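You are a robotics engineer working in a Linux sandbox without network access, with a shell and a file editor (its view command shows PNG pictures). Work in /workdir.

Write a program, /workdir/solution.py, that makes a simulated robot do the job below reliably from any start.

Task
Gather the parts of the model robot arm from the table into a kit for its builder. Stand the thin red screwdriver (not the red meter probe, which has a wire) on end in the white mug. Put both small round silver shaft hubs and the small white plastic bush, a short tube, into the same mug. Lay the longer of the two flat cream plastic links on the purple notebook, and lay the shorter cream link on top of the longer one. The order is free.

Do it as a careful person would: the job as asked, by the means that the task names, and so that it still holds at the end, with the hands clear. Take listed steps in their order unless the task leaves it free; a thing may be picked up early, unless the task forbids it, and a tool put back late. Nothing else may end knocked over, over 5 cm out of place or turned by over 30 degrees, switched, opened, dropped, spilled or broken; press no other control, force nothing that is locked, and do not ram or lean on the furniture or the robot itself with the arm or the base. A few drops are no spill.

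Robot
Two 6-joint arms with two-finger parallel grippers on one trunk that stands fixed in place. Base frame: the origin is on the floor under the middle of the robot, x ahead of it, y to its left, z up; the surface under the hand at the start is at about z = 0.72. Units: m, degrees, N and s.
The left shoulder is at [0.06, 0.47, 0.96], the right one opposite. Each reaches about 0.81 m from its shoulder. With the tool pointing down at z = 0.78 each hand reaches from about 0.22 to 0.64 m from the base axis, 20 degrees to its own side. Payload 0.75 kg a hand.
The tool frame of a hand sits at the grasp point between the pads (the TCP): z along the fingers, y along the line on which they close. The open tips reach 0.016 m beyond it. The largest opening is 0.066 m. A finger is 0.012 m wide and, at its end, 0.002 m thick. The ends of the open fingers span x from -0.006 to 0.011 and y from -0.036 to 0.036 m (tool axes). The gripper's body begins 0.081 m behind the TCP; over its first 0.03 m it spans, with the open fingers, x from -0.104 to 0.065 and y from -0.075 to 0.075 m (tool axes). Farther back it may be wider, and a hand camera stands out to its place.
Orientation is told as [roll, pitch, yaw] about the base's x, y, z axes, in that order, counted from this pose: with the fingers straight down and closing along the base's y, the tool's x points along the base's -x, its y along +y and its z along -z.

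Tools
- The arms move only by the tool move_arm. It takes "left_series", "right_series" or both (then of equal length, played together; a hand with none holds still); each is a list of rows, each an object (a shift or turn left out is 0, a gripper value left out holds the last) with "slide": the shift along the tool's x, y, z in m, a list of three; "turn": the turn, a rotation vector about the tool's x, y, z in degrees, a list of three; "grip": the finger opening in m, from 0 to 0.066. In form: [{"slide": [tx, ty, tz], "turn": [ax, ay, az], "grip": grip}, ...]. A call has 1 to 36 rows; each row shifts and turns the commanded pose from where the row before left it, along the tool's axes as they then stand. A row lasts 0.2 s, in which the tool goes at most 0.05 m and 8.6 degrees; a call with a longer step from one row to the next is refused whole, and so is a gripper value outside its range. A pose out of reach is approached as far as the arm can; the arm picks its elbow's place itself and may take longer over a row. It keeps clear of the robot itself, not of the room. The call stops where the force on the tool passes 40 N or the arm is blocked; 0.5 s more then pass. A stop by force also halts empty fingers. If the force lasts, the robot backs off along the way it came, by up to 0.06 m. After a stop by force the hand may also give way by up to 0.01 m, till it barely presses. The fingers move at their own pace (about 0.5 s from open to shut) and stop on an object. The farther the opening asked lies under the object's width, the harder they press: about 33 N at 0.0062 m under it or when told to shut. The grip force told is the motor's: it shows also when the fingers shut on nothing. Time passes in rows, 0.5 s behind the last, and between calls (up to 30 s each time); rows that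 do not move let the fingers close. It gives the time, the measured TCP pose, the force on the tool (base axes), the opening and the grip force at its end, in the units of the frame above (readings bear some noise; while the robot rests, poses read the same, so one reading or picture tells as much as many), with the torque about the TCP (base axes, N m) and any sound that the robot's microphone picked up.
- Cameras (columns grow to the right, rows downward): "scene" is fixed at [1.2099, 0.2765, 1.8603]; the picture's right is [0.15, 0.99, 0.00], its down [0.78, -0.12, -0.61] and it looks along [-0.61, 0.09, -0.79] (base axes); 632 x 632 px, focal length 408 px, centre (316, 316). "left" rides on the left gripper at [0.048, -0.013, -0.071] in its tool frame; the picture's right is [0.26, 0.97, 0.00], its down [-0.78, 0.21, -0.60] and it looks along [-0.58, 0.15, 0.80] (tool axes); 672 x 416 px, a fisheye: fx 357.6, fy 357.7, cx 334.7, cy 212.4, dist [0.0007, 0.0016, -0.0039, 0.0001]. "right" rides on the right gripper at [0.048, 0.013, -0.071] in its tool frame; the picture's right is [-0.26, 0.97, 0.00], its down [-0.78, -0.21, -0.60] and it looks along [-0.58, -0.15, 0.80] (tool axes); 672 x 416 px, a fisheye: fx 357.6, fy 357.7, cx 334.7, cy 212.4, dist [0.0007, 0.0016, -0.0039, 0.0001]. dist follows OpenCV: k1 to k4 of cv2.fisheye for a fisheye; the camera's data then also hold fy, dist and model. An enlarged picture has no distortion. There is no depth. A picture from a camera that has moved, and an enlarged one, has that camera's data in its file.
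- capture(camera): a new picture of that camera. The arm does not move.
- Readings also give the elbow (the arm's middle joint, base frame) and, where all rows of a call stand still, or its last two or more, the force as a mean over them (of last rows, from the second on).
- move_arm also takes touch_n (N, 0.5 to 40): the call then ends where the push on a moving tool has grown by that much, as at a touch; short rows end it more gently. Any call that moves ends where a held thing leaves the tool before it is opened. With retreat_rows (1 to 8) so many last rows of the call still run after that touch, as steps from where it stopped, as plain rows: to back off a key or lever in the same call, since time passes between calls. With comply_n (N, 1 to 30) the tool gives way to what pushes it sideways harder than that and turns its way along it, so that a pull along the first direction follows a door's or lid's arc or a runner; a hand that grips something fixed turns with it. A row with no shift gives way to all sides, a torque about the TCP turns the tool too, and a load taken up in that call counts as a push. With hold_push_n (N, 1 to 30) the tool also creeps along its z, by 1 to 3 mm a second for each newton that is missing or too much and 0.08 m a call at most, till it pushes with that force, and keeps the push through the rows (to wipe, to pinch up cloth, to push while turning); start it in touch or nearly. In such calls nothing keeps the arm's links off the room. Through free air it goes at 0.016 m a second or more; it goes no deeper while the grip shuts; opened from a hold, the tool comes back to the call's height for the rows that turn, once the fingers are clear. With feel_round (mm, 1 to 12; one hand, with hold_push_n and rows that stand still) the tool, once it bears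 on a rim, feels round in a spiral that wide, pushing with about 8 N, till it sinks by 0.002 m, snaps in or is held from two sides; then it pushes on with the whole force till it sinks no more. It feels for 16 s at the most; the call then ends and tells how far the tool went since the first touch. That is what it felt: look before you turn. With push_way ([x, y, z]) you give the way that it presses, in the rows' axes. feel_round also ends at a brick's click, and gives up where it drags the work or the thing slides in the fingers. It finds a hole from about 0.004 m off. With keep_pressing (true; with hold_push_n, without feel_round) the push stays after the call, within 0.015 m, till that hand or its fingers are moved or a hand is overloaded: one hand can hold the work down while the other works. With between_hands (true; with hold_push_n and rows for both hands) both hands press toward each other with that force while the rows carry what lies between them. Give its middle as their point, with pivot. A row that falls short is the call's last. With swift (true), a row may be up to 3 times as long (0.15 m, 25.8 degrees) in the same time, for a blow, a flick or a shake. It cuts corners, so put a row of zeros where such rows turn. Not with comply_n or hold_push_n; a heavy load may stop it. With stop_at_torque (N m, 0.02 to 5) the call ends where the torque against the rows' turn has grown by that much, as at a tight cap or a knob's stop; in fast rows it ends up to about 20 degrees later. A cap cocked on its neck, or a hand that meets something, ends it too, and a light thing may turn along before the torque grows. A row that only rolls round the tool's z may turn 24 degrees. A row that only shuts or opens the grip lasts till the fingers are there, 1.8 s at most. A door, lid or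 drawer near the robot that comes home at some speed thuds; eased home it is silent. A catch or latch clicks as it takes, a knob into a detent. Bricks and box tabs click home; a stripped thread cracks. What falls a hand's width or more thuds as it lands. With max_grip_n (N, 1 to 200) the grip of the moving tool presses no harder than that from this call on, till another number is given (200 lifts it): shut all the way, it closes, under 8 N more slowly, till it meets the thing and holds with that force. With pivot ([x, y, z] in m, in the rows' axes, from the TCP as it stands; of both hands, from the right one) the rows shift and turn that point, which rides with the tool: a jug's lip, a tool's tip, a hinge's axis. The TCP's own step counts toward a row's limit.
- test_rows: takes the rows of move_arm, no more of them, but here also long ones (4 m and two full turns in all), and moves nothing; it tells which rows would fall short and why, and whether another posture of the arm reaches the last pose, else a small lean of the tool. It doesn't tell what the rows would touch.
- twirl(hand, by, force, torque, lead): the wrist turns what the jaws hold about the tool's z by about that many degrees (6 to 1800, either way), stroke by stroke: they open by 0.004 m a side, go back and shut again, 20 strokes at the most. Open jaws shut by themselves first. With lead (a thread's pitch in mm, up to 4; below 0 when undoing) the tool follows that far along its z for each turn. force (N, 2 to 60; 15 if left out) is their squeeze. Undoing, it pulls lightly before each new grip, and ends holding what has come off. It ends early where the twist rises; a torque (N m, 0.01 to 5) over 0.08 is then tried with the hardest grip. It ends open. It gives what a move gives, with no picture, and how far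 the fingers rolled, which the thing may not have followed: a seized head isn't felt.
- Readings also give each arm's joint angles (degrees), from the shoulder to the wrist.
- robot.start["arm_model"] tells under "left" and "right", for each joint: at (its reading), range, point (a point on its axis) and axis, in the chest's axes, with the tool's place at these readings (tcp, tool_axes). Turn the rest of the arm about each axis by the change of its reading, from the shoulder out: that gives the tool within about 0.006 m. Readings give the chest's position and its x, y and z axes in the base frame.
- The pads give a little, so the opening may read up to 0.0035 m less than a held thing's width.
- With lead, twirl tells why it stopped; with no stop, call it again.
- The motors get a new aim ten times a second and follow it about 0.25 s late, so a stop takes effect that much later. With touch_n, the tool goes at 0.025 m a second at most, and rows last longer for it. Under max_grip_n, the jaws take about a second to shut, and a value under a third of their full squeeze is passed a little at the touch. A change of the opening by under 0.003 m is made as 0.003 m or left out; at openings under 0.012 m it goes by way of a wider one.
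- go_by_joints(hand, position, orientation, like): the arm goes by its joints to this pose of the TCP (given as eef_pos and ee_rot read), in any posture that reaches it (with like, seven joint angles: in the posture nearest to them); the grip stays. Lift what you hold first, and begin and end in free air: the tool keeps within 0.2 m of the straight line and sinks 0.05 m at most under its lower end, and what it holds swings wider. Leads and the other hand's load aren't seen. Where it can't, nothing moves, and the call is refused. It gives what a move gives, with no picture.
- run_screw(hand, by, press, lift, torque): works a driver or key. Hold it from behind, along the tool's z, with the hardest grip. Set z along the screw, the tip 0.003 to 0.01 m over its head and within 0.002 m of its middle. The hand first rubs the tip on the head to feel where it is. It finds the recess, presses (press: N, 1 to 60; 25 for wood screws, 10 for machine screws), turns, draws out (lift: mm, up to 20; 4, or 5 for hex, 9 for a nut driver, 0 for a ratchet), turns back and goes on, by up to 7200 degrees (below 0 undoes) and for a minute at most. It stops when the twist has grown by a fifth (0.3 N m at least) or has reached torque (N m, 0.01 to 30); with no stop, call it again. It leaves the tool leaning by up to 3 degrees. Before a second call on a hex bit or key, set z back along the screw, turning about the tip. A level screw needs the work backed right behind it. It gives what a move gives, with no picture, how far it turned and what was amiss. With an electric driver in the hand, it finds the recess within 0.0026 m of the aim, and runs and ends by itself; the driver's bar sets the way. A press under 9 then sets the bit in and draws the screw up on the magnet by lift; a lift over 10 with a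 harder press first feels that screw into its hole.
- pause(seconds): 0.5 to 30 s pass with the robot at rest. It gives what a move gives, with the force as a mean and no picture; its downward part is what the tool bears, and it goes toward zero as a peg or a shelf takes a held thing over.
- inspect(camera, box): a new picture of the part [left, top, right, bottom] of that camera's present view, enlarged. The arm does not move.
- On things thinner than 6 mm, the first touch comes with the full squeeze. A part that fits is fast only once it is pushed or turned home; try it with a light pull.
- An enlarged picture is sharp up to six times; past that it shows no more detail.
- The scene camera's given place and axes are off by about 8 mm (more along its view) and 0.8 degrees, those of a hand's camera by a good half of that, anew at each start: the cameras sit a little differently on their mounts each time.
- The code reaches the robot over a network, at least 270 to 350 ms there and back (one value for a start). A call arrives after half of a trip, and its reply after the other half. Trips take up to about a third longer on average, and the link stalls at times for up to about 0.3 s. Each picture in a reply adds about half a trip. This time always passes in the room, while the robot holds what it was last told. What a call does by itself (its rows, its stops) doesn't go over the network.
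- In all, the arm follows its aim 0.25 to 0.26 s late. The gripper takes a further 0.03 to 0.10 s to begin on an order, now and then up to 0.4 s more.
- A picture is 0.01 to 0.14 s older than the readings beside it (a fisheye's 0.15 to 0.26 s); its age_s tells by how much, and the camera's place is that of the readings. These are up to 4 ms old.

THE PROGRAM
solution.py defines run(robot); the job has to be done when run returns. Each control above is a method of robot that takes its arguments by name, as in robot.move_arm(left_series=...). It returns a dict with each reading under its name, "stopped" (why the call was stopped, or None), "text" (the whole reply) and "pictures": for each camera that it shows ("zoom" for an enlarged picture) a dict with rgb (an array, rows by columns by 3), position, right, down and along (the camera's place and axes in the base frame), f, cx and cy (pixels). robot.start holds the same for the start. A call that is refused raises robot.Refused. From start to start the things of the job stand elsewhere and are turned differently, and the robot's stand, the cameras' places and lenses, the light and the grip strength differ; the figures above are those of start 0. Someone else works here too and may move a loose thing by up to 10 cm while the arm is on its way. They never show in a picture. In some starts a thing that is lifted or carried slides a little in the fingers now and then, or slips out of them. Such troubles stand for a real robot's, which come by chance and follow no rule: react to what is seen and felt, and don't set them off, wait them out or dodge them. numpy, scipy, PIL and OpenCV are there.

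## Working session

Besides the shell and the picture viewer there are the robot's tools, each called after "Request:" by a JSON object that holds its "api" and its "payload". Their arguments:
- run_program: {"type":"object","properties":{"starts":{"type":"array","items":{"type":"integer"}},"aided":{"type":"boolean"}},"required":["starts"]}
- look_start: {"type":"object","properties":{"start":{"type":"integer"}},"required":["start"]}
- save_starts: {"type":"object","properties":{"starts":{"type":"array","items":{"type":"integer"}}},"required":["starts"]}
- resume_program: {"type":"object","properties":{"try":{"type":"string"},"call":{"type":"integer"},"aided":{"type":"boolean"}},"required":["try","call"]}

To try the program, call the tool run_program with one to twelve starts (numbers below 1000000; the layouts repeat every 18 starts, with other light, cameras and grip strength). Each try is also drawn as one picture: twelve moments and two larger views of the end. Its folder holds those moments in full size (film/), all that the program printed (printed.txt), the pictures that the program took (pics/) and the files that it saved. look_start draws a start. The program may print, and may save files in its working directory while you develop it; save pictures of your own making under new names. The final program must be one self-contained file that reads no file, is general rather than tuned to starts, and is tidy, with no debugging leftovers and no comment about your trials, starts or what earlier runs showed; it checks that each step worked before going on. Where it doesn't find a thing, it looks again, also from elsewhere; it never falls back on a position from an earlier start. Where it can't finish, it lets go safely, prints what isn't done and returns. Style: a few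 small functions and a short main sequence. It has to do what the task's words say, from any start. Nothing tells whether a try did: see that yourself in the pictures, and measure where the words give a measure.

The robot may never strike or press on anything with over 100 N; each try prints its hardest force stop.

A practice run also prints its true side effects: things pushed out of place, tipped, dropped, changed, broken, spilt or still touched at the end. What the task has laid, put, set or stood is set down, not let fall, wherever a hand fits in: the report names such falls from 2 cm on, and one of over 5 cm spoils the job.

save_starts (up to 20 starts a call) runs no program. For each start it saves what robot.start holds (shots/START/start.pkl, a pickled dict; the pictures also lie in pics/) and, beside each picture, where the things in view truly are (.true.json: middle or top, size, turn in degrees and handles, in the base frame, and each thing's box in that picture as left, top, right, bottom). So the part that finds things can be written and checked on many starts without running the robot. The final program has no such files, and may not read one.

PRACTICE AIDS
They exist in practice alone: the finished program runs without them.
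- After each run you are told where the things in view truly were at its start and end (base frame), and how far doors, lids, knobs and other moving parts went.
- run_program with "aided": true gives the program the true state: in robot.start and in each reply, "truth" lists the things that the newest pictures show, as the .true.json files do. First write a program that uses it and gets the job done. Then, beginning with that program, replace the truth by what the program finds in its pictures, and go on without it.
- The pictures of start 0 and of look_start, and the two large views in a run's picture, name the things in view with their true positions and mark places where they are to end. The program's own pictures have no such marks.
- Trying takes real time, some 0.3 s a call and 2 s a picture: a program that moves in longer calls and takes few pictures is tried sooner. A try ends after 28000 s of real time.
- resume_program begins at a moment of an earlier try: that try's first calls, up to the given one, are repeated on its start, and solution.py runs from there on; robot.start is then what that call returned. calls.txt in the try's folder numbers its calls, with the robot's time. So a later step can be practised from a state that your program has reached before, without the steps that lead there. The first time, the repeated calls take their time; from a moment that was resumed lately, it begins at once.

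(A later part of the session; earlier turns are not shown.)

```bash
cd /workdir; cat dev/p5_job.py dev/debug.py dev/tr.py dev/pics.py
```

```text
# ---- Looking round and doing the job ----

SURVEY = [(0.32, 0.40), (0.48, 0.40), (0.48, 0.24), (0.32, 0.24), (0.32, 0.08), (0.48, 0.08)]
FARTHER = [(0.40, -0.04), (0.40, 0.16), (0.40, 0.32), (0.36, 0.54), (0.52, 0.54), (0.60, 0.36), (0.58, 0.18)]
SMALL = ('hub', 'bush')
TRIES = 8
LEANS = [(0.08, 0), (0.02, 0.3), (0.02, -0.3)]
GRID = np.dstack([*np.meshgrid(np.arange(0.2, 0.6, 0.005), np.arange(-0.3, 0.3, 0.005), indexing='ij'), np.full((80, 120), TABLE)])


class Bench:
    """The two hands and what they know of the table."""

    def __init__(self, robot):
        self.hands = [Hand(robot, 'right', -1), Hand(robot, 'left', 1)]
        self.things, self.tall, self.handled = [], [], Counter()
        self.bare = np.zeros(GRID.shape[:2], bool)
        self.busy = self.hands[1]

    def known(self, kind):
        return max((t for t in self.things if t.kind == kind), key=lambda t: t.score, default=None)

    def besides(self, *kinds):
        return [t for t in self.things if t.kind not in kinds]

    def forget(self, thing):
        self.things = [t for t in self.things if t.kind != thing.kind or t.kind == 'hub' and apart(t.at, thing.at) > 0.025]

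    def remember(self, hand, view, thing):
        """Sets a sighting down on what it lies on, keeps it and returns it."""
        notebook = self.known('notebook')
        floor = TABLE
        if notebook and thing.kind not in ('notebook', 'mug') and notebook.covers(thing.at):
            floor += SIZES['notebook'][2]
        if 'link' in thing.kind and thing.at[2] - floor > 0.003 + 0.015 * np.linalg.norm(thing.at - view.origin):
            floor = thing.at[2]
        if floor == TABLE:
            hand.note(view, thing, f'{thing.kind} {self.handled[thing.kind]}')
        level = SHAPES[thing.kind].level
        ray = thing.at + level * thing.axes[:, 2] - view.origin
        thing = thing._replace(at=view.origin + ray * (floor + level - view.origin[2]) / ray[2] - level * UP, axes=turn(thing.yaw))
        self.forget(thing)
        self.things.append(thing)
        self.bare |= thing.distance(GRID) < 0.015
        return thing

    def use(self, hand):
        if self.busy is not hand:
            self.park(self.busy)
            self.busy = hand

    def park(self, hand):
        self.travel(hand, Pose(np.array([0.3, 0.42 * hand.side, 1.03]), 0, 0))

    def travel(self, hand, goal):
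        """Goes to the goal over the things on the way, and no higher than needed."""
        points = np.vstack([BODY, *finger_parts(hand.read('finger_gap')), *(p for p, _ in (hand.held.parts() if hand.held else []))])
        for height in np.arange(TABLE + 0.08, 1.03, 0.02):
            way = hand.aim.raised(height), goal.raised(max(height, goal.at[2] + 0.03 * (goal.at[2] < 0.95)))
            steps = hand.route(*way)[len(hand.route(way[0])) - 1:]
            if all(clearance(s, points, self.things + self.tall) > 0.03 and s.at[2] + (points @ s.axes[2]).min() > TABLE + 0.05 for s in steps):
                break
        return hand.move(*way, goal)

    def take_picture(self, hand, point, distance, lean):
        pose = hand.viewpoint(point, distance, lean)
        if pose is None:
            return None
        self.use(hand)
        if hand.held is None and hand.read('finger_gap') < 0.06:
            hand.grip(0.066)
        self.travel(hand, pose)
        if hand.held is None:
            return hand.enlarged([185, 0, 485, 300]) if distance > 0.3 else hand.picture(point, 150)
        return hand.picture(point, 190)

    def study(self, hand, picture, kinds, height=TABLE):
        """Keeps and returns the things of these kinds that a picture shows outside the mug."""
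        view = hand.view(picture)
        ray = view.ray(np.array(view.clear.shape) / 2)
        middle = view.origin + ray * (height - view.origin[2]) / min(ray[2], -0.3)
        tones, seen = view.sample(view.project(GRID), 2)
        self.bare |= seen & has_colour(tones, 'wood')
        found = []
        for thing in sorted(recognise(view, kinds, middle, 0.55 * np.linalg.norm(middle - view.origin)), key=lambda t: t.kind in GRIPS):
            mug = self.known('mug')
            if thing.kind == 'mug' or mug is None or not mug.covers(thing.at):
                found.append(self.remember(hand, view, thing))
        return found

    def survey(self):
        for hand in self.hands:
            pictures = [self.take_picture(hand, np.array([x, hand.side * y, TABLE]), 0.38, LEANS[0]) for x, y in SURVEY]
            pictures = [picture for picture in pictures if picture]
            hand.find_fingertips(pictures)
            before = list(self.things), self.bare.copy()
            for _ in range(2):
                self.things, self.bare, hand.sightings = list(before[0]), before[1].copy(), []
                for picture in pictures:
                    self.study(hand, picture, SHAPES)
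                hand.learn()
            DBG(hand.name, 'eye', np.round(hand.eye_error * 1e3, 1), 'offsets', np.round(np.degrees(hand.offsets), 1))

    def look_for(self, hand, kind, point, distance, leans=LEANS[:1]):
        """The thing of this kind nearest to the point, as the hand sees it now."""
        kinds = {kind} | ({'long link', 'short link'} if 'link' in kind else {'hub', 'bush'} if kind == 'bush' else set())
        for lean in leans:
            picture = self.take_picture(hand, point, distance, lean)
            found = [t for t in self.study(hand, picture, kinds, min(point[2], TABLE + 0.03) if kind != 'mug' else TABLE) if t.kind == kind] if picture else []
            if found:
                hand.learn()
                return min(found, key=lambda t: apart(t.at, point))
        return None

    def search(self, kind, hands, near=None):
        """Looks round the place where a thing was last, and then all over the table."""
        spots = [(hand, np.array([x, hand.side * y, TABLE])) for hand in hands for x, y in SURVEY + FARTHER]
        spots.sort(key=lambda s: (s[0] is not hands[0], 0 if near is None else apart(s[1], near)))
        if near is not None:
            spots.insert(0, (hands[0], np.r_[near[:2], TABLE]))
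        for lean, (hand, point) in itertools.product(LEANS, spots):
            DBG('search', kind, hand.name, point[:2])
            if thing := self.look_for(hand, kind, point, 0.38, [lean]):
                return thing
        return None

    def nearest_first(self, point):
        return sorted(self.hands, key=lambda hand: apart(hand.shoulder, point))

    def find(self, kind):
        return self.known(kind) or self.search(kind, self.hands[::-1] if kind in ('screwdriver', 'long link', 'short link') else self.hands)

    def look_again(self, hand, thing):
        """The thing as this hand sees it now, or None, when it has then been searched for."""
        distance = {'notebook': 0.36, 'mug': 0.28}.get(thing.kind, 0.25)
        self.forget(thing)
        seen = self.look_for(hand, thing.kind, thing.at + SHAPES[thing.kind].level * UP, distance)
        return seen or self.search(thing.kind, [hand] if hand.held else [hand, self.other(hand)], thing.at)

    def free_spots(self, thing):
        """Places between the arms where the thing can lie on the bare table, clear of all else."""
        others = [t for t in self.things if t is not thing]
        free = cv2.distanceTransform(cv2.morphologyEx(self.bare.astype(np.uint8), cv2.MORPH_CLOSE, np.ones((3, 3))), cv2.DIST_L2, 3) * 0.005
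        free = np.min([free] + [t.distance(GRID) for t in others], axis=0)
        spine = np.outer(np.linspace(-1, 1, 7), [max(SIZES[thing.kind][0] - SIZES[thing.kind][1], 0), 0, 0])
        spots = []
        for x, y, yaw in itertools.product(np.arange(0.28, 0.47, 0.02), np.arange(-0.12, 0.13, 0.03), range(0, 360, 30)):
            spot = Thing(thing.kind, np.array([x, y, TABLE]), turn(yaw))
            cells = np.round((spot.place(spine) - GRID[0, 0])[:, :2] / 0.005).astype(int)
            room = free[tuple(cells.T)].min() - SIZES[thing.kind][1]
            if room > 0.004:
                spots.append(spot._replace(score=(max(0.03 - room, 0) / 0.012) ** 2))
        return sorted(spots, key=lambda s: s.score + 5 * abs(s.at[1]))[:150]

    def plan(self, hands, thing, placings, supports):
        """The hand, its hold, and the spot to lay the thing on first if no hand can take it all the way."""
        others = [t for t in self.things if t is not thing]
        beside_goal = [t for t in others if t.kind not in supports]
        plans = [(*plan_direct(hand, thing, placings, others, beside_goal), None, hand) for hand in hands]
        if min(plan[0] for plan in plans) > 6:
            for giver in hands:
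                cost, held, spot = plan_relay(giver, self.other(giver), thing, self.free_spots(thing), placings, others, beside_goal)
                plans.append((cost + 2, held, spot, giver))
        cost, held, spot, hand = min(plans, key=lambda plan: plan[0])
        DBG('plan', thing.kind, np.round(thing.at, 3), round(thing.yaw), [round(float(p[0]), 1) for p in plans], hand.name, spot and (np.round(spot.at[:2], 2), round(spot.yaw)))
        return (hand, held, spot) if cost < np.inf else None

    def other(self, hand):
        return self.hands[hand is self.hands[0]]

    def hover(self, hand, pose, thing):
        """Comes down to a pose over a thing and returns the thing as it is seen from there, or None if it has gone."""
        if not self.travel(hand, pose):
            return None
        hand.allow_for_lag()
        picture = hand.picture(thing.place(SHAPES[thing.kind].level * UP), 110 if thing.kind in SMALL else 200)
        if hand.held and hand.held.kind not in SMALL:
            hand.held = find_held(hand.view(picture, hide_held=False), hand.held)
        view = hand.view(picture)
        seen = thing if hand.held and hand.held.kind == thing.kind else confirm(view, thing)
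        return seen if seen is None or seen is thing else self.remember(hand, view, seen)

    def pick(self, hand, thing, held):
        grip = GRIPS[thing.kind]
        hand.grip(grip.opening)
        thing = self.hover(hand, pose_for(held, thing.at, thing.axes).shifted(0.04 * UP), thing)
        if thing is None:
            return False
        pose = pose_for(held, thing.at, thing.axes)
        above = hand.lower(pose)
        at, axes = hand.measured()
        DBG('pick', thing.kind, 'yaw %.0f pitch %.0f' % (pose.yaw, pose.pitch), 'miss', np.round((at - pose.at) @ turn(pose.yaw) * 1e3, 1))
        self.handled[thing.kind] += 1
        if above < 0.004 and abs(hand.grip(0) - grip.width) < 0.007:
            hand.held = held._replace(at=in_hand(thing, at, axes).at * [1, 0, 1])
            self.forget(thing)
        else:
            DBG('MISSED', above, hand.read('finger_gap'))
            hand.grip(grip.opening)
        hand.move(hand.aim.shifted(0.05 * UP))
        return self.still_holds(hand)

    def still_holds(self, hand):
        """False if the fingers are empty; what has slipped out is then expected under the hand."""
        if hand.held and hand.reading['stopped']:
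            hand.grip(0)
        if hand.held and hand.read('finger_gap') < GRIPS[hand.held.kind].width / 3:
            DBG('LOST', hand.held.kind, np.round(hand.measured()[0], 3))
            self.things.append(Thing(hand.held.kind, np.r_[hand.measured()[0][:2], TABLE], np.eye(3), 1.0))
            hand.held = None
        return hand.held is not None

    def set_down(self, hand, target, placings_on, height):
        """Brings the held thing over its goal, checks that the target is still there, and lowers it; True if it is down."""
        refused = []
        for _ in range(5):
            others = self.besides(target.kind, 'notebook') if target.kind != hand.held.kind else self.things
            choose = lambda at: best_placing(hand, hand.held, lambda held: [
                (cost + 9 * sum(abs(wrap(pose.yaw - yaw)) < 40 for yaw in refused), pose) for cost, pose in placings_on(at)(held)], others)[1]
            if choose(target) is None:
                return False
            seen = self.hover(hand, choose(target).shifted(height * UP), target)
            if not self.still_holds(hand):
                return False
            if seen and (pose := choose(seen)) and apart(pose.at, hand.aim.at) < 0.015 and abs(wrap(pose.yaw - hand.aim.yaw)) < 10:
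                above = hand.lower(pose.shifted(-0.002 * UP))
                DBG('place', hand.held.kind, 'yaw %.0f pitch %.0f' % (pose.yaw, pose.pitch), 'miss', np.round((hand.measured()[0] - pose.at) * 1e3, 1), hand.read('finger_gap'))
                if not self.still_holds(hand) or above < 0.009:
                    return hand.held is not None
                refused.append(pose.yaw)
                hand.move(pose.shifted(height * UP))
                seen = seen if target.kind == hand.held.kind else None
            target = seen or (target if target.kind == hand.held.kind else self.look_again(hand, target))
            if target is None or not self.still_holds(hand):
                return False
        return False

    def let_go(self, hand, upright=False):
        """Opens the fingers a little, draws them out, and returns the thing where it was left."""
        held, (at, axes) = hand.held, hand.measured()
        hand.grip(GRIPS[held.kind].width + (0.003 if held.kind in SMALL else 0.016))
        hand.held = None
        hand.move(hand.aim.shifted(0.06 * (unit(UP - axes[:, 2]) if upright else UP)))
        return Thing(held.kind, at + axes @ held.at, turn(Thing(held.kind, at, axes @ held.axes).yaw), 1.0)

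    def lay_at(self, hand, spot):
        if self.set_down(hand, spot, lambda s: lying(lambda yaw: s.at, [(0, s.yaw)]), 0.04) or hand.held and not hand.lower(pose_for(hand.held, spot.at, spot.axes)) is None:
            self.things.append(self.let_go(hand))

    def bring(self, kind, target_kind, placings_on):
        """One try at taking a thing to its goal, or to a spot for the other hand; True if it was let go at its goal."""
        supports = {target_kind, 'notebook'}
        expected, target = self.find(kind), self.find(target_kind)
        plan = expected and target and self.plan(self.hands, expected, placings_on(target), supports)
        thing = expected and self.look_again(plan[0] if plan else self.nearest_first(expected.at)[0], expected)
        if not (plan and thing) or self.busy is not plan[0] or apart(thing.at, expected.at) > 0.02:
            return False
        plan = self.plan([self.busy], thing, placings_on(target), supports)
        if not plan or not self.pick(plan[0], thing, plan[1]):
            return False
        hand, _, spot = plan
        if not spot and kind == 'screwdriver':
            target = self.look_again(hand, target)
        height = 0.12 if kind == 'screwdriver' else 0.08 if kind in SMALL else 0.04
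        if not spot and target and self.still_holds(hand) and self.set_down(hand, target, placings_on, height):
            left = self.let_go(hand, upright=kind == 'screwdriver')
            self.things += [left] if target_kind != 'mug' else []
            self.tall = [target._replace(at=target.at + 0.06 * UP)] if kind == 'screwdriver' else self.tall
            return True
        if self.still_holds(hand):
            self.lay_at(hand, spot or thing)
        return False

    def link_lies(self, kind, height):
        """Whether the link is seen over the notebook, so high above its cover."""
        link, notebook = self.known(kind), self.known('notebook')
        if not (link and notebook and notebook.covers(link.at, 0.03)):
            return False
        notebook = self.look_again(self.hands[0], notebook)
        link = self.look_again(self.hands[0], link)
        DBG('check', kind, link and np.round(link.at, 4))
        if not (link and notebook):
            return False
        ends = link.place(np.outer([-0.05, 0.05], [1, 0, 0]) * (height == 0))
        return all(notebook.covers(end) for end in ends) and abs(link.at[2] - TABLE - SIZES['notebook'][2] - height) < 0.008

    def screwdriver_stands(self):
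        """Whether the red handle is seen in the mouth of the mug."""
        mug, hand = self.known('mug'), self.hands[0]
        picture = self.tall and mug and self.take_picture(hand, mug.at + 0.095 * UP, 0.29, LEANS[0])
        if not picture:
            return False
        mug = (self.study(hand, picture, ['mug']) or [mug])[0]
        grid, tones, seen = hand.view(picture).plan(mug.at + 0.095 * UP, 0.045, 0.001)
        red = (seen & has_colour(tones, 'red') & (apart(grid, mug.at) < 0.042)).sum()
        DBG('red', red)
        return red > 40


def run(robot):
    bench = Bench(robot)
    bench.survey()
    undone = [kind for kind in ('hub', 'hub', 'bush') if not any(bench.bring(kind, 'mug', into_mug) for _ in range(TRIES))]
    steps = [('long link', 'notebook', on_notebook, lambda: bench.link_lies('long link', 0)),
             ('short link', 'long link', on_link, lambda: bench.link_lies('short link', 0.017)),
             ('screwdriver', 'mug', upright_in, bench.screwdriver_stands)]
    for kind, target, placings, done in steps:
        if not any(bench.bring(kind, target, placings) and done() for _ in range(TRIES)):
            undone.append(kind)
    bench.park(bench.busy)
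    print('Not done: ' + ', '.join(undone) if undone else 'The kit is complete.')

import pickle
LOG=[]; LINES=[]
def DBG(*a): LINES.append('[%d] '%len(LOG)+' '.join(map(str,a)))
def RECORD(hand,reply):
    p=dict(reply['pictures']['zoom']); p['rgb']=cv2.imencode('.jpg',p['rgb'],[1,96])[1]
    LOG.append(dict(hand=hand.name,pic=p,truth=reply.get('truth'),read={k:v for k,v in hand.reading.items() if k not in('pictures','text','truth')},offsets=hand.offsets.copy(),eye=hand.eye_error.copy(),held=hand.held and tuple(hand.held),aim=tuple(hand.aim)))
_run=run
def run(robot):
    try: _run(robot)
    except Exception:
        import traceback; DBG(traceback.format_exc()); print(traceback.format_exc()[-600:])
    open('dbg.txt','w').write('\n'.join(LINES)+'\n')
    st=dict(robot.start); pickle.dump(dict(log=LOG,start=st),open('log2.pkl','wb'))
import sys,pickle,numpy as np
D=pickle.load(open(sys.argv[1]+'/log2.pkl','rb')); last={}
N=['shaft hub','nylon bush','mug','notebook','long link','short link','insulated screwdriver']
for k,e in enumerate(D['log']):
    for t in e['truth'] or []:
        if t['name'] in N:
            v=(*t['centre'],t['yaw'],t['tilt']); S=last.setdefault(t['name'],[])
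            if not any(np.abs(np.subtract(v,s)/[.0015,.0015,.0015,1.5,1.5]).max()<1 for s in S):
                S.append(v)
                if k>=12: print(k+1,t['name'],v,t['foot_top_z'])
import sys,pickle,cv2,numpy as np
sys.path.insert(0,'/workdir'); from solution import *
class Fake: pass
run,cols,w=sys.argv[1],int(sys.argv[2]),int(sys.argv[3]); D=pickle.load(open(run+'/log2.pkl','rb')); ims=[]
r=Fake(); r.start=D['start']
for k in map(int,sys.argv[4:]):
    e=D['log'][k-1 if k>0 else k]; p=dict(e['pic']); p['rgb']=cv2.imdecode(p['rgb'],1)
    h=Hand(r,e['hand'],1 if e['hand']=='left' else -1); h.reading,h.offsets,h.eye_error,h.held=e['read'],e['offsets'],e['eye'],e['held'] and Thing(*e['held'])
    v=h.view(p); im=p['rgb'][...,::-1].copy()
    cv2.drawContours(im,cv2.findContours(v.clear.astype(np.uint8),cv2.RETR_LIST,cv2.CHAIN_APPROX_NONE)[0],-1,(255,128,0),1)
    if h.held:
        t=Thing(h.held.kind,v.tool[0]+v.tool[1]@h.held.at,v.tool[1]@h.held.axes)
        for q in v.project(rim(t,v.project)[0]): cv2.circle(im,tuple(np.round(q).astype(int)),2,(0,255,0),-1)
    im=cv2.resize(im,(w,w),interpolation=cv2.INTER_AREA); cv2.putText(im,str(k),(3,14),0,.5,(0,255,255),1); ims.append(im)
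ims+=[ims[0]*0]*(-len(ims)%cols)
cv2.imwrite('/workdir/dev/m0.png',np.vstack([np.hstack(ims[i:i+cols]) for i in range(0,len(ims),cols)]))
```

```bash
cd /workdir; for s in 19 21; do echo == $s; wc -l runs/009_start$s/dbg.txt; grep -v search runs/009_start$s/dbg.txt | cut -c1-170 | head -120; done
```

```text
== 19
352 runs/009_start19/dbg.txt
[6] right eye [-1.8  5.6  8.5] offsets [-0.5 -0.2  0.   1.3 -1.3 -1.8]
[12] left eye [ 4.3 -1.  -8.9] offsets [-0.8  0.   0.1  2.3  0.4 -0.5]
[12] plan hub [ 0.311 -0.156  0.72 ] 0 [0.0, inf] right None
[13] plan hub [ 0.312 -0.153  0.72 ] 0 [0.0] right None
[14] confirm hub e1.00 s1.00 [1. 0.] [ 4.5  0.7 -0.8]
[14] pick hub yaw 0 pitch -0 miss [-3.1 -1.5  0.3]
[15] confirm mug e0.88 s0.67 [1.   0.14] [1.1 0.2 1.8]
[15] place hub yaw 0 pitch 0 miss [-0.5 -0.2 -2.1] 0.0184
[15] plan hub [ 0.405 -0.241  0.72 ] 0 [0.0, inf] right None
[16] plan hub [ 0.405 -0.239  0.72 ] -1 [0.0] right None
[17] confirm hub e1.00 s1.00 [0.97 0.  ] [ 4.9 -0.8 -1.3]
[17] STOP right : the force on the tool changed by as much as  [ -5.7  -0.9  -2.6 -10.4  16.6  -7.1]
[17] STOP right : the force on the tool changed by as much as  [-1.8 -0.8  9.9 -0.9  1.8 -4.4]
[17] STOP right : the force on the tool changed by as much as  [-2.1 -1.   8.4 -0.8  5.3 -4.3]
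[17] pick hub yaw -1 pitch -0 miss [-2.  -1.   8.4]
[17] MISSED 0.008445758921333368 0.04
[17] plan hub [ 0.41  -0.239  0.72 ] -1 [0.0, inf] right None
[18] plan hub [ 0.407 -0.239  0.72 ] -1 [0.0] right None
[19] confirm hub e1.00 s1.00 [1. 0.] [ 2.9 -0.1 -0.9]
[19] STOP right : the force on the tool changed by as much as  [ -4.   -2.2  -1.1 -10.1  14.9   0.1]
[19] pick hub yaw -2 pitch -0 miss [-3.9 -2.3 -1.1]
[20] confirm mug e0.90 s0.76 [1.   0.16] [-1.8 -0.3  2.4]
[20] place hub yaw 0 pitch 0 miss [-0.5 -1.  -3. ] 0.0184
[20] plan bush [ 0.319 -0.31   0.72 ] 49 [0.0, inf] right None
[21] plan bush [ 0.323 -0.307  0.72 ] 49 [0.0] right None
[22] confirm bush e1.00 s1.00 [1. 0.] [1.3 1.4 0.4]
[22] pick bush yaw 49 pitch -0 miss [-0.4 -0.5  0.2]
[23] confirm mug e0.96 s0.67 [1.   0.34] [-0.6 -1.8  1.4]
[23] place bush yaw 60 pitch 0 miss [-0.1 -0.1 -1.2] 0.0198
[23] plan long link [0.322 0.055 0.72 ] -54 [0.5, inf] right None
[24] plan long link [0.331 0.059 0.72 ] -53 [0.7] right None
[25] confirm long link e0.95 s1.00 [1.   0.25] [ 1.9 -1.6  2.4]
[25] STOP right : the force on the tool changed by as much as  [-1.3 -1.7  2.4 -4.   2.5  3.2]
[25] pick long link yaw -53 pitch 20 miss [ 0.6 -2.1  2.4]
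[26] held long link e0.98 0 -0.007 [-8.6 -0.   2.3] [ 0.3  2.5 -0.3]
[26] confirm notebook e1.00 s0.25 [1. 0.] [ 9.5  3.7 -0.2]
[28] held long link e1.00 0 -0.007 [-5.8 -0.  -0.7] [-0.  -0.5  0. ]
[28] confirm notebook e1.00 s0.22 [1. 0.] [ 1.4  2.9 -0.7]
[28] STOP right : the force on the tool changed by as much as  [ 2.5 -0.8  0.7 -4.4  6.9 -2.9]
[28] STOP right : the force on the tool changed by as much as  [ 4.8  1.4 21.1  8.5 -5.6 -7.6]
[28] place long link yaw 179 pitch 18 miss [ 4.8  1.4 19.1] 0.0352
[30] held long link e1.00 0 0 [ 0.2  0.  -0.1] [ 0.  -0.1  0. ]
[30] confirm notebook e0.86 s0.17 [0.97 0.  ] [ 0.3  3.2 -2.7]
[30] STOP right : the force on the tool changed by as much as  [ -3.8  -3.2   6.4 -12.1  13.9  -4.1]
[30] STOP right : the force on the tool changed by as much as  [ -3.3  -2.6   6.5 -10.9   9.2  -3.3]
[30] place long link yaw -120 pitch 18 miss [-3.3 -2.6  4.5] 0.0352
[32] check long link [ 0.5122 -0.0797  0.735 ]
[32] plan short link [0.492 0.218 0.72 ] -146 [inf, 4.3] left None
[33] plan short link [0.493 0.219 0.72 ] -145 [4.3] left None
[34] confirm short link e0.99 s1.00 [1. 0.] [ 1.   0.4 -1.3]
[34] STOP left  the force on the tool changed by as much as w [-2.8 -0.8 -3.5 -1.8  2.7 -5.8]
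[34] STOP left  the force on the tool changed by as much as w [-4.5  1.3 12.9 10.8 13.5 -4.8]
[34] STOP left  the force on the tool changed by as much as w [-2.   0.8 12.2 -1.6  7.2 -2. ]
[34] pick short link yaw -145 pitch 40 miss [ 1.2 -1.8 12.2]
[34] MISSED 0.012150336659284 0.06
[34] plan short link [0.494 0.219 0.72 ] -145 [inf, 4.1] left None
[35] plan short link [0.493 0.219 0.72 ] -145 [4.1] left None
[36] confirm short link e1.00 s1.00 [1. 0.] [ 1.2  0.2 -0.4]
[36] STOP left  the force on the tool changed by as much as w [-4.3  3.5  7.   7.8 14.  -2.8]
[36] STOP left  the force on the tool changed by as much as w [-0.6 -0.1 10.6  3.   4.  -4.9]
[36] pick short link yaw -145 pitch 40 miss [ 0.6 -0.2 10.6]
[36] MISSED 0.010559561391624839 0.06
[36] plan short link [0.494 0.22  0.72 ] -145 [inf, 4.1] left None
[37] plan short link [0.494 0.219 0.72 ] -145 [4.1] left None
[38] confirm short link e0.99 s1.00 [1. 0.] [ 0.6  0.7 -0.5]
[38] STOP left  the force on the tool changed by as much as w [-3.2  2.3 -0.8 11.6 12.4  0.9]
[38] pick short link yaw -145 pitch 40 miss [ 1.4 -3.7 -0.8]
[39] held short link e0.92 0 0 [-6.   0.1 -0.6] [-0.2  0.3 -0.2]
[39] confirm long link e0.00 s0.00 [1. 0.] [0. 0. 0.]
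[39] STOP left  the force on the tool changed by as much as w [ 0.3  1.8  9.4  3.3  2.5 -3.5]
[39] STOP left  the force on the tool changed by as much as w [ 0.8  0.4 10.8 -3.7 -1.8 -1.8]
[39] place short link yaw 150 pitch 40 miss [0.8 0.4 8.8] 0.0373
[40] STOP left  the held thing left the tool; the commanded p [-1.1 -2.8  2.5  2.4  4.8 -4.1]
[40] LOST short link [ 0.525 -0.03   0.811]
[40] plan short link [ 0.525 -0.03   0.72 ] 0 [30.5, inf, 32.4, inf] right None
[44] plan short link [ 0.483 -0.031  0.746] 152 [7.0, 4.5] left None
[61] plan short link [ 0.483 -0.031  0.747] 152 [6.9, 4.4] left None
[117] STOP left  [  -22.3   104.3     7.     22.    -31.5 -2862.8]
[163] plan short link [ 0.483 -0.031  0.747] 152 [7.1, 4.5] left None
[219] STOP left  [  -21.1   100.8    -5.3    14.5    -5.3 -2864. ]
[261] plan short link [ 0.485 -0.031  0.735] 155 [10.6, 8.5, 15.7, 7.7] left (array([ 0.32, -0.06]), 90)
[278] plan screwdriver [0.38  0.362 0.72 ] 133 [inf, inf, inf, 5.3] left (array([0.32, 0.  ]), 90)
[279] plan screwdriver [0.382 0.365 0.72 ] 133 [inf, 5.3] left (array([0.32, 0.  ]), 90)
[280] confirm screwdriver e0.94 s1.00 [1. 0.] [-1.5  0.  -0.7]
[280] pick screwdriver yaw 132 pitch -0 miss [-1.9 -0.7  1.6]
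[281] held screwdriver e0.93 0 0 [-0.2  0.  -0.2] [ 0.1  1.8 -0.4]
[281] STOP left  the force on the tool changed by as much as w [-3.8  3.4  7.6 -1.6  1.5 -7.6]
[281] STOP left  the force on the tool changed by as much as w [-4.4  3.1  7.4 -3.3  5.  -7.6]
[281] STOP left  the force on the tool changed by as much as w [-3.8  2.  26.4 -8.6  3.3 -6.1]
[281] place screwdriver yaw 90 pitch -2 miss [-3.8  2.  24.4] 0.0103
[282] held screwdriver e0.87 0 0 [-0.   0.2 -0.1] [0.1 0.1 0.2]
[282] STOP left  the force on the tool changed by as much as w [ 0.1  1.7  5.5  3.9 -0.2  3.7]
[282] place screwdriver yaw 90 pitch -2 miss [-0.   1.4  2.9] 0.0103
[282] plan screwdriver [0.32  0.001 0.723] 90 [3.3, inf] right None
[283] plan screwdriver [0.33 0.   0.72] 91 [3.3] right None
[284] confirm screwdriver e0.87 s0.79 [0.86 0.  ] [1.7 0.  0.7]
[284] STOP right : the force on the tool changed by as much as  [ -5.3  -2.8  -3.2 -15.   17.3  -0.5]
[284] STOP right : the force on the tool changed by as much as  [ -5.5  -2.9  12.4 -14.6  10.8   4.7]
[284] STOP right : the force on the tool changed by as much as  [-2.9 -0.2 11.6 -0.7 -0.9  1.9]
[284] pick screwdriver yaw -89 pitch 40 miss [ 0.1 -2.9 11.6]
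[284] MISSED 0.011567441755971686 0.034
[284] plan screwdriver [0.331 0.    0.72 ] 91 [3.2, inf] right None
[285] plan screwdriver [0.329 0.001 0.72 ] 91 [3.2] right None
[286] confirm screwdriver e0.91 s1.00 [0.74 0.  ] [ 1.5 -1.3  1. ]
[286] plan screwdriver [0.329 0.001 0.72 ] 91 [3.2, inf] right None
[287] plan screwdriver [0.329 0.003 0.72 ] 91 [3.2] right None
[288] confirm screwdriver e0.91 s0.97 [0.74 0.  ] [ 1.3 -3.2  0.3]
[288] plan screwdriver [0.329 0.003 0.72 ] 91 [3.2, inf] right None
[289] plan screwdriver [0.329 0.003 0.72 ] 91 [3.2] right None
[290] confirm screwdriver e0.93 s0.90 [0.67 0.  ] [ 1.4 -3.6  0.6]
[290] plan screwdriver [0.329 0.003 0.72 ] 91 [3.2, inf] right None
[291] plan screwdriver [0.329 0.003 0.72 ] 91 [3.2] right None
[292] confirm screwdriver e0.92 s0.93 [0.7 0. ] [ 0.8 -4.  -0.3]
[292] plan screwdriver [0.329 0.003 0.72 ] 91 [3.2, inf] right None
[293] plan screwdriver [0.329 0.003 0.72 ] 91 [3.2] right None
[294] confirm screwdriver e0.92 s0.90 [0.67 0.  ] [ 1.4 -3.6  0.6]
[294] plan screwdriver [0.329 0.003 0.72 ] 91 [3.2, inf] right None
[295] plan screwdriver [0.33  0.002 0.72 ] 91 [3.2] right None
[296] confirm screwdriver e0.92 s0.94 [0.72 0.  ] [ 0.9 -3.2  0.7]
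== 21
273 runs/009_start21/dbg.txt
[6] right eye [-3.4 -1.7  2.2] offsets [ 0.  -0.2  0.1 -0.1 -0.6  1.7]
[12] left eye [ 9.6 -3.  -7.4] offsets [-0.6  0.1  0.   1.7  0.3  2.2]
[12] plan hub [ 0.298 -0.207  0.72 ] 0 [0.0, inf] right None
[13] plan hub [ 0.297 -0.208  0.72 ] -2 [0.0] right None
[14] confirm hub e1.00 s1.00 [1. 0.] [-1.6 -1.5 -0.5]
[14] pick hub yaw -3 pitch -0 miss [-2.  -2.5 -1. ]
[15] confirm mug e0.88 s0.66 [1.   0.14] [-2.7 -0.1  2.6]
[15] place hub yaw 0 pitch 0 miss [-0.7  0.1 -2.3] 0.0182
[15] plan hub [ 0.296 -0.008  0.72 ] 0 [0.0, inf] right None
[16] plan hub [ 0.303 -0.01   0.72 ] 0 [0.0] right None
[17] confirm hub e1.00 s1.00 [1. 0.] [-1.9 -1.3 -1.9]
[17] pick hub yaw 0 pitch -0 miss [ 0.3 -0.5  0.4]
[18] confirm mug e0.92 s0.66 [1.   0.14] [-1.9  1.1  2. ]
[18] place hub yaw 0 pitch 0 miss [ 0.   0.1 -2. ] 0.0182
[18] plan bush [0.672 0.107 0.72 ] 0 [inf, inf, inf, inf] right None
[41] plan bush [ 0.295 -0.332  0.72 ] 88 [2.6, inf] right None
[42] plan bush [ 0.295 -0.333  0.72 ] 88 [2.6] right None
[43] confirm bush e1.00 s1.00 [1. 0.] [-0.  -0.7  0.7]
[43] pick bush yaw 88 pitch 10 miss [-0.5  0.1  0.6]
[44] confirm mug e0.90 s0.63 [1.   0.24] [2.1 0.5 2.5]
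[44] place bush yaw 90 pitch 0 miss [ 0.1  0.5 -1.9] 0.0196
[44] plan long link [0.381 0.206 0.72 ] -21 [inf, inf, inf, 2.1] left (array([0.32, 0.  ]), 90)
[45] plan long link [0.381 0.207 0.72 ] -21 [inf, 2.2] left (array([0.32, 0.  ]), 90)
[46] confirm long link e1.00 s0.96 [0.98 0.25] [ 1.1  0.7 -1.2]
[46] pick long link yaw -21 pitch -0 miss [-1.1  0.4 -1.3]
[47] held long link e1.00 0 0 [ 1.3 -0.  -0.7] [-0.4 -0.6 -0.1]
[47] place long link yaw 90 pitch 1 miss [ 0.7 -2.2  0.7] 0.0378
[47] plan long link [ 0.321 -0.002  0.721] 90 [0.2, inf] right None
[48] plan long link [ 0.325 -0.009  0.72 ] 90 [0.2] right None
[49] confirm long link e0.97 s0.69 [1.  0.2] [-0.6  1.6 -0.4]
[49] STOP right : the force on the tool changed by as much as  [ -0.8  -4.   -1.6 -18.6   5.8  -1.1]
[49] STOP right : the force on the tool changed by as much as  [-0.4 -2.1 16.6 -6.3  2.6 -1. ]
[49] pick long link yaw -90 pitch -0 miss [ 2.1 -0.4 16.6]
[49] MISSED 0.016574162604722553 0.0595
[49] plan long link [ 0.324 -0.007  0.72 ] 90 [0.0, inf] right None
[50] plan long link [ 0.327 -0.007  0.72 ] 90 [0.1] right None
[51] confirm long link e0.97 s0.72 [1.   0.25] [-2.9  0.2 -0. ]
[51] STOP right : the force on the tool changed by as much as  [ -2.6  -5.    0.3 -21.5   9.   -1. ]
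[51] pick long link yaw -90 pitch -0 miss [ 5.  -2.6  0.3]
[52] held long link e0.94 0 0 [-3.4 -0.5 -1.4] [ 0.1  2.  -1.8]
[52] confirm notebook e1.00 s0.17 [0.78 0.  ] [-3.5  0.1 -1.5]
[55] held long link e0.92 0 0 [-0.2  0.2 -0.1] [0.6 0.5 0.1]
[55] confirm notebook e0.92 s0.14 [0.57 0.  ] [ 0.6 -0.  -0.6]
[59] held long link e0.88 0 0 [-1.1 -0.2 -0.9] [-0.   2.2 -0.4]
[59] confirm notebook e1.00 s0.16 [0.52 0.  ] [ 1.6 -0.   2.1]
[62] held long link e0.90 0 0 [-0. -0.  0.] [0.  0.2 0. ]
[62] confirm notebook e1.00 s0.16 [0.57 0.  ] [ 2.1 -0.2 -0.8]
[65] held long link e0.90 0 0 [-0.1  0.   0.1] [-0.1 -0.1  0. ]
[65] confirm notebook e0.83 s0.14 [0.57 0.  ] [ 2.5 -0.   1.7]
[68] held long link e0.94 0 0 [ 0.1 -0.1  0.1] [-0.2  0.1  0.1]
[68] STOP right : the force on the tool changed by as much as  [ 1.6  0.4 -2.8 -2.4 -6.5 -1.6]
[68] STOP right : the force on the tool changed by as much as  [ -0.3  -1.3  11.8 -11.6   1.6  -0.9]
[68] place long link yaw -88 pitch 5 miss [ 2.   3.  10.2] 0.0374
[69] held long link e0.87 0 0 [-0.2 -0.  -0.3] [-0.1  0.2  0. ]
[69] STOP right : the force on the tool changed by as much as  [-1.3 -1.4  2.3 -8.1  3.6  2.9]
[69] place long link yaw -88 pitch 5 miss [-1.3 -1.4  0.3] 0.0374
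[69] plan long link [ 0.325 -0.009  0.72 ] 90 [0.0, inf] right None
[70] plan long link [ 0.329 -0.008  0.72 ] 91 [0.1] right None
[71] confirm long link e0.96 s0.70 [1.   0.27] [-2.5  1.2 -0.1]
[71] STOP right : the force on the tool changed by as much as  [-1.2 -0.9 -0.2 -9.8  3.6  4.6]
[71] pick long link yaw -90 pitch -0 miss [-2.9  1.3  9.3]
[71] MISSED 0.009270314699432625 0.0598
[71] plan long link [ 0.326 -0.007  0.72 ] 90 [0.0, inf] right None
[72] plan long link [ 0.329 -0.007  0.72 ] 91 [0.1] right None
[73] confirm long link e0.97 s0.71 [1.   0.27] [-2.6  0.1 -0.3]
[73] STOP right : the force on the tool changed by as much as  [ 1.7  0.5  9.7  4.6 -1.2  4.1]
[73] pick long link yaw -90 pitch -0 miss [-0.9  2.7 29.9]
[73] MISSED 0.029893229918495967 0.0598
[73] plan long link [ 0.326 -0.007  0.72 ] 90 [0.0, inf] right None
[74] plan long link [ 0.329 -0.007  0.72 ] 91 [0.1] right None
[75] confirm long link e0.97 s0.71 [1.   0.25] [-2.5 -0.   0. ]
[75] STOP right : the force on the tool changed by as much as  [ 0.3 -0.2 12.6 -2.1  0.4 -3.1]
[75] STOP right : the force on the tool changed by as much as  [-0.8 -0.3 11.8 -7.3  0.2 -3.1]
[75] pick long link yaw -90 pitch -0 miss [ 0.3 -0.8 11.8]
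[75] MISSED 0.011844728292939144 0.0598
[75] plan long link [ 0.326 -0.007  0.72 ] 90 [0.0, inf] right None
[76] plan long link [ 0.329 -0.006  0.72 ] 91 [0.1] right None
[77] confirm long link e0.95 s0.72 [1.   0.25] [-2.6 -0.1  0.1]
[77] STOP right : the force on the tool changed by as much as  [ -1.7  -3.2  -1.4 -16.1   7.   -4. ]
[77] pick long link yaw -90 pitch -0 miss [ 3.2 -1.7 -1.4]
[78] held long link e0.92 0 0 [-3.   0.  -0.1] [-0.1 -0.   0. ]
[78] confirm notebook e1.00 s0.16 [0.8 0. ] [-2.2  0.  -1.2]
[82] held long link e0.86 0 0.007 [-0.3  0.1  0. ] [ 0.1 -0.2 -0. ]
[82] confirm notebook e1.00 s0.14 [0.5 0. ] [ 2.6 -0.1  1.2]
[86] held long link e0.86 0 0 [-0.  0. -0.] [-0.2  0.2  0. ]
[86] confirm notebook e0.42 s0.14 [0.45 0.  ] [ 2.4 -0.1  1.8]
[90] held long link e0.92 0 0 [0.  0.  0.1] [ 0.1  0.2 -0. ]
[90] confirm notebook e0.92 s0.16 [0.57 0.  ] [ 1.5 -0.1 -0.7]
[94] held long link e0.88 0 0 [-2.1 -0.4 -1.7] [ 0.2  4.9 -1.2]
[94] confirm notebook e0.50 s0.14 [0.5 0. ] [ 2.4 -0.2  2. ]
[98] held long link e0.86 0 0 [-0.1 -0.1 -0.4] [ 0.1  1.1 -0.3]
[98] place long link yaw -88 pitch 6 miss [-1.   1.5  0.4] 0.0367
[98] plan long link [ 0.328 -0.005  0.72 ] 91 [0.0, inf] right None
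[99] plan long link [ 0.33  -0.002  0.72 ] 91 [0.1] right None
[100] confirm long link e0.99 s0.67 [1.  0.2] [-2.1 -0.4 -0.1]
[100] pick long link yaw -89 pitch -0 miss [-2.1  0.9  1.4]
[101] held long link e0.90 0 0 [-2.5  0.1  0.5] [ 0.5 -0.1  0.1]
[101] confirm notebook e1.00 s0.16 [0.85 0.  ] [-2.  -0.5 -1.1]
[105] held long link e0.90 0 0 [-1.4  0.4 -0.6] [-0.2  2.2  1.7]
[105] confirm notebook e0.92 s0.14 [0.52 0.  ] [ 3.1 -0.1  0.6]
[109] held long link e0.87 0 0 [-2.  -0.4 -1. ] [-0.5  5.6 -1.3]
[109] confirm notebook e1.00 s0.16 [0.44 0.  ] [ 1.4 -0.  -1. ]
[112] held long link e0.91 0 0 [-0.1  0.1  0.1] [ 0.3 -0.3 -0.1]
[112] confirm notebook e1.00 s0.16 [0.6 0. ] [ 1.6 -0.1 -1.4]
[115] held long link e0.94 0 0 [ 0.  -0.   0.1] [ 0.1  0.  -0. ]
[115] confirm notebook e0.87 s0.18 [0.64 0.  ] [ 2.8 -0.9  0.5]
[118] held long link e0.93 0 0 [-0.1 -0.  -0.1] [-0.2 -0.   0.1]
[118] place long link yaw -89 pitch 7 miss [-0.7  0.3 -0.1] 0.036
[118] plan short link [0.515 0.032 0.72 ] 9 [5.7, 5.5] left None
[119] plan short link [0.515 0.032 0.72 ] 9 [5.9] left None
[120] confirm short link e1.00 s1.00 [1.   0.06] [ 1.7 -0.3 -1.3]
[120] STOP left  the force on the tool changed by as much as w [-6.3  2.1  5.5  0.8 23.4  6.6]
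[120] STOP left  the force on the tool changed by as much as w [-2.9 -0.   7.7 -7.2 11.1 -3. ]
[120] STOP left  the force on the tool changed by as much as w [-2.9  1.4 18.  -1.1 10.7  1.7]
[120] STOP left  the force on the tool changed by as much as w [-2.3 -0.1 18.2 -5.2  7.9  1. ]
[120] pick short link yaw -171 pitch 30 miss [ 2.2 -0.3 18.2]
[120] MISSED 0.01819355850012727 0.0598
[120] plan short link [0.517 0.032 0.72 ] 9 [5.8, 6.1] right None
[121] plan short link [0.522 0.031 0.72 ] 10 [6.4, 8.4] right None
[122] confirm short link e0.95 s0.89 [1.   0.16] [ 0.9 -3.8 -0.7]
```

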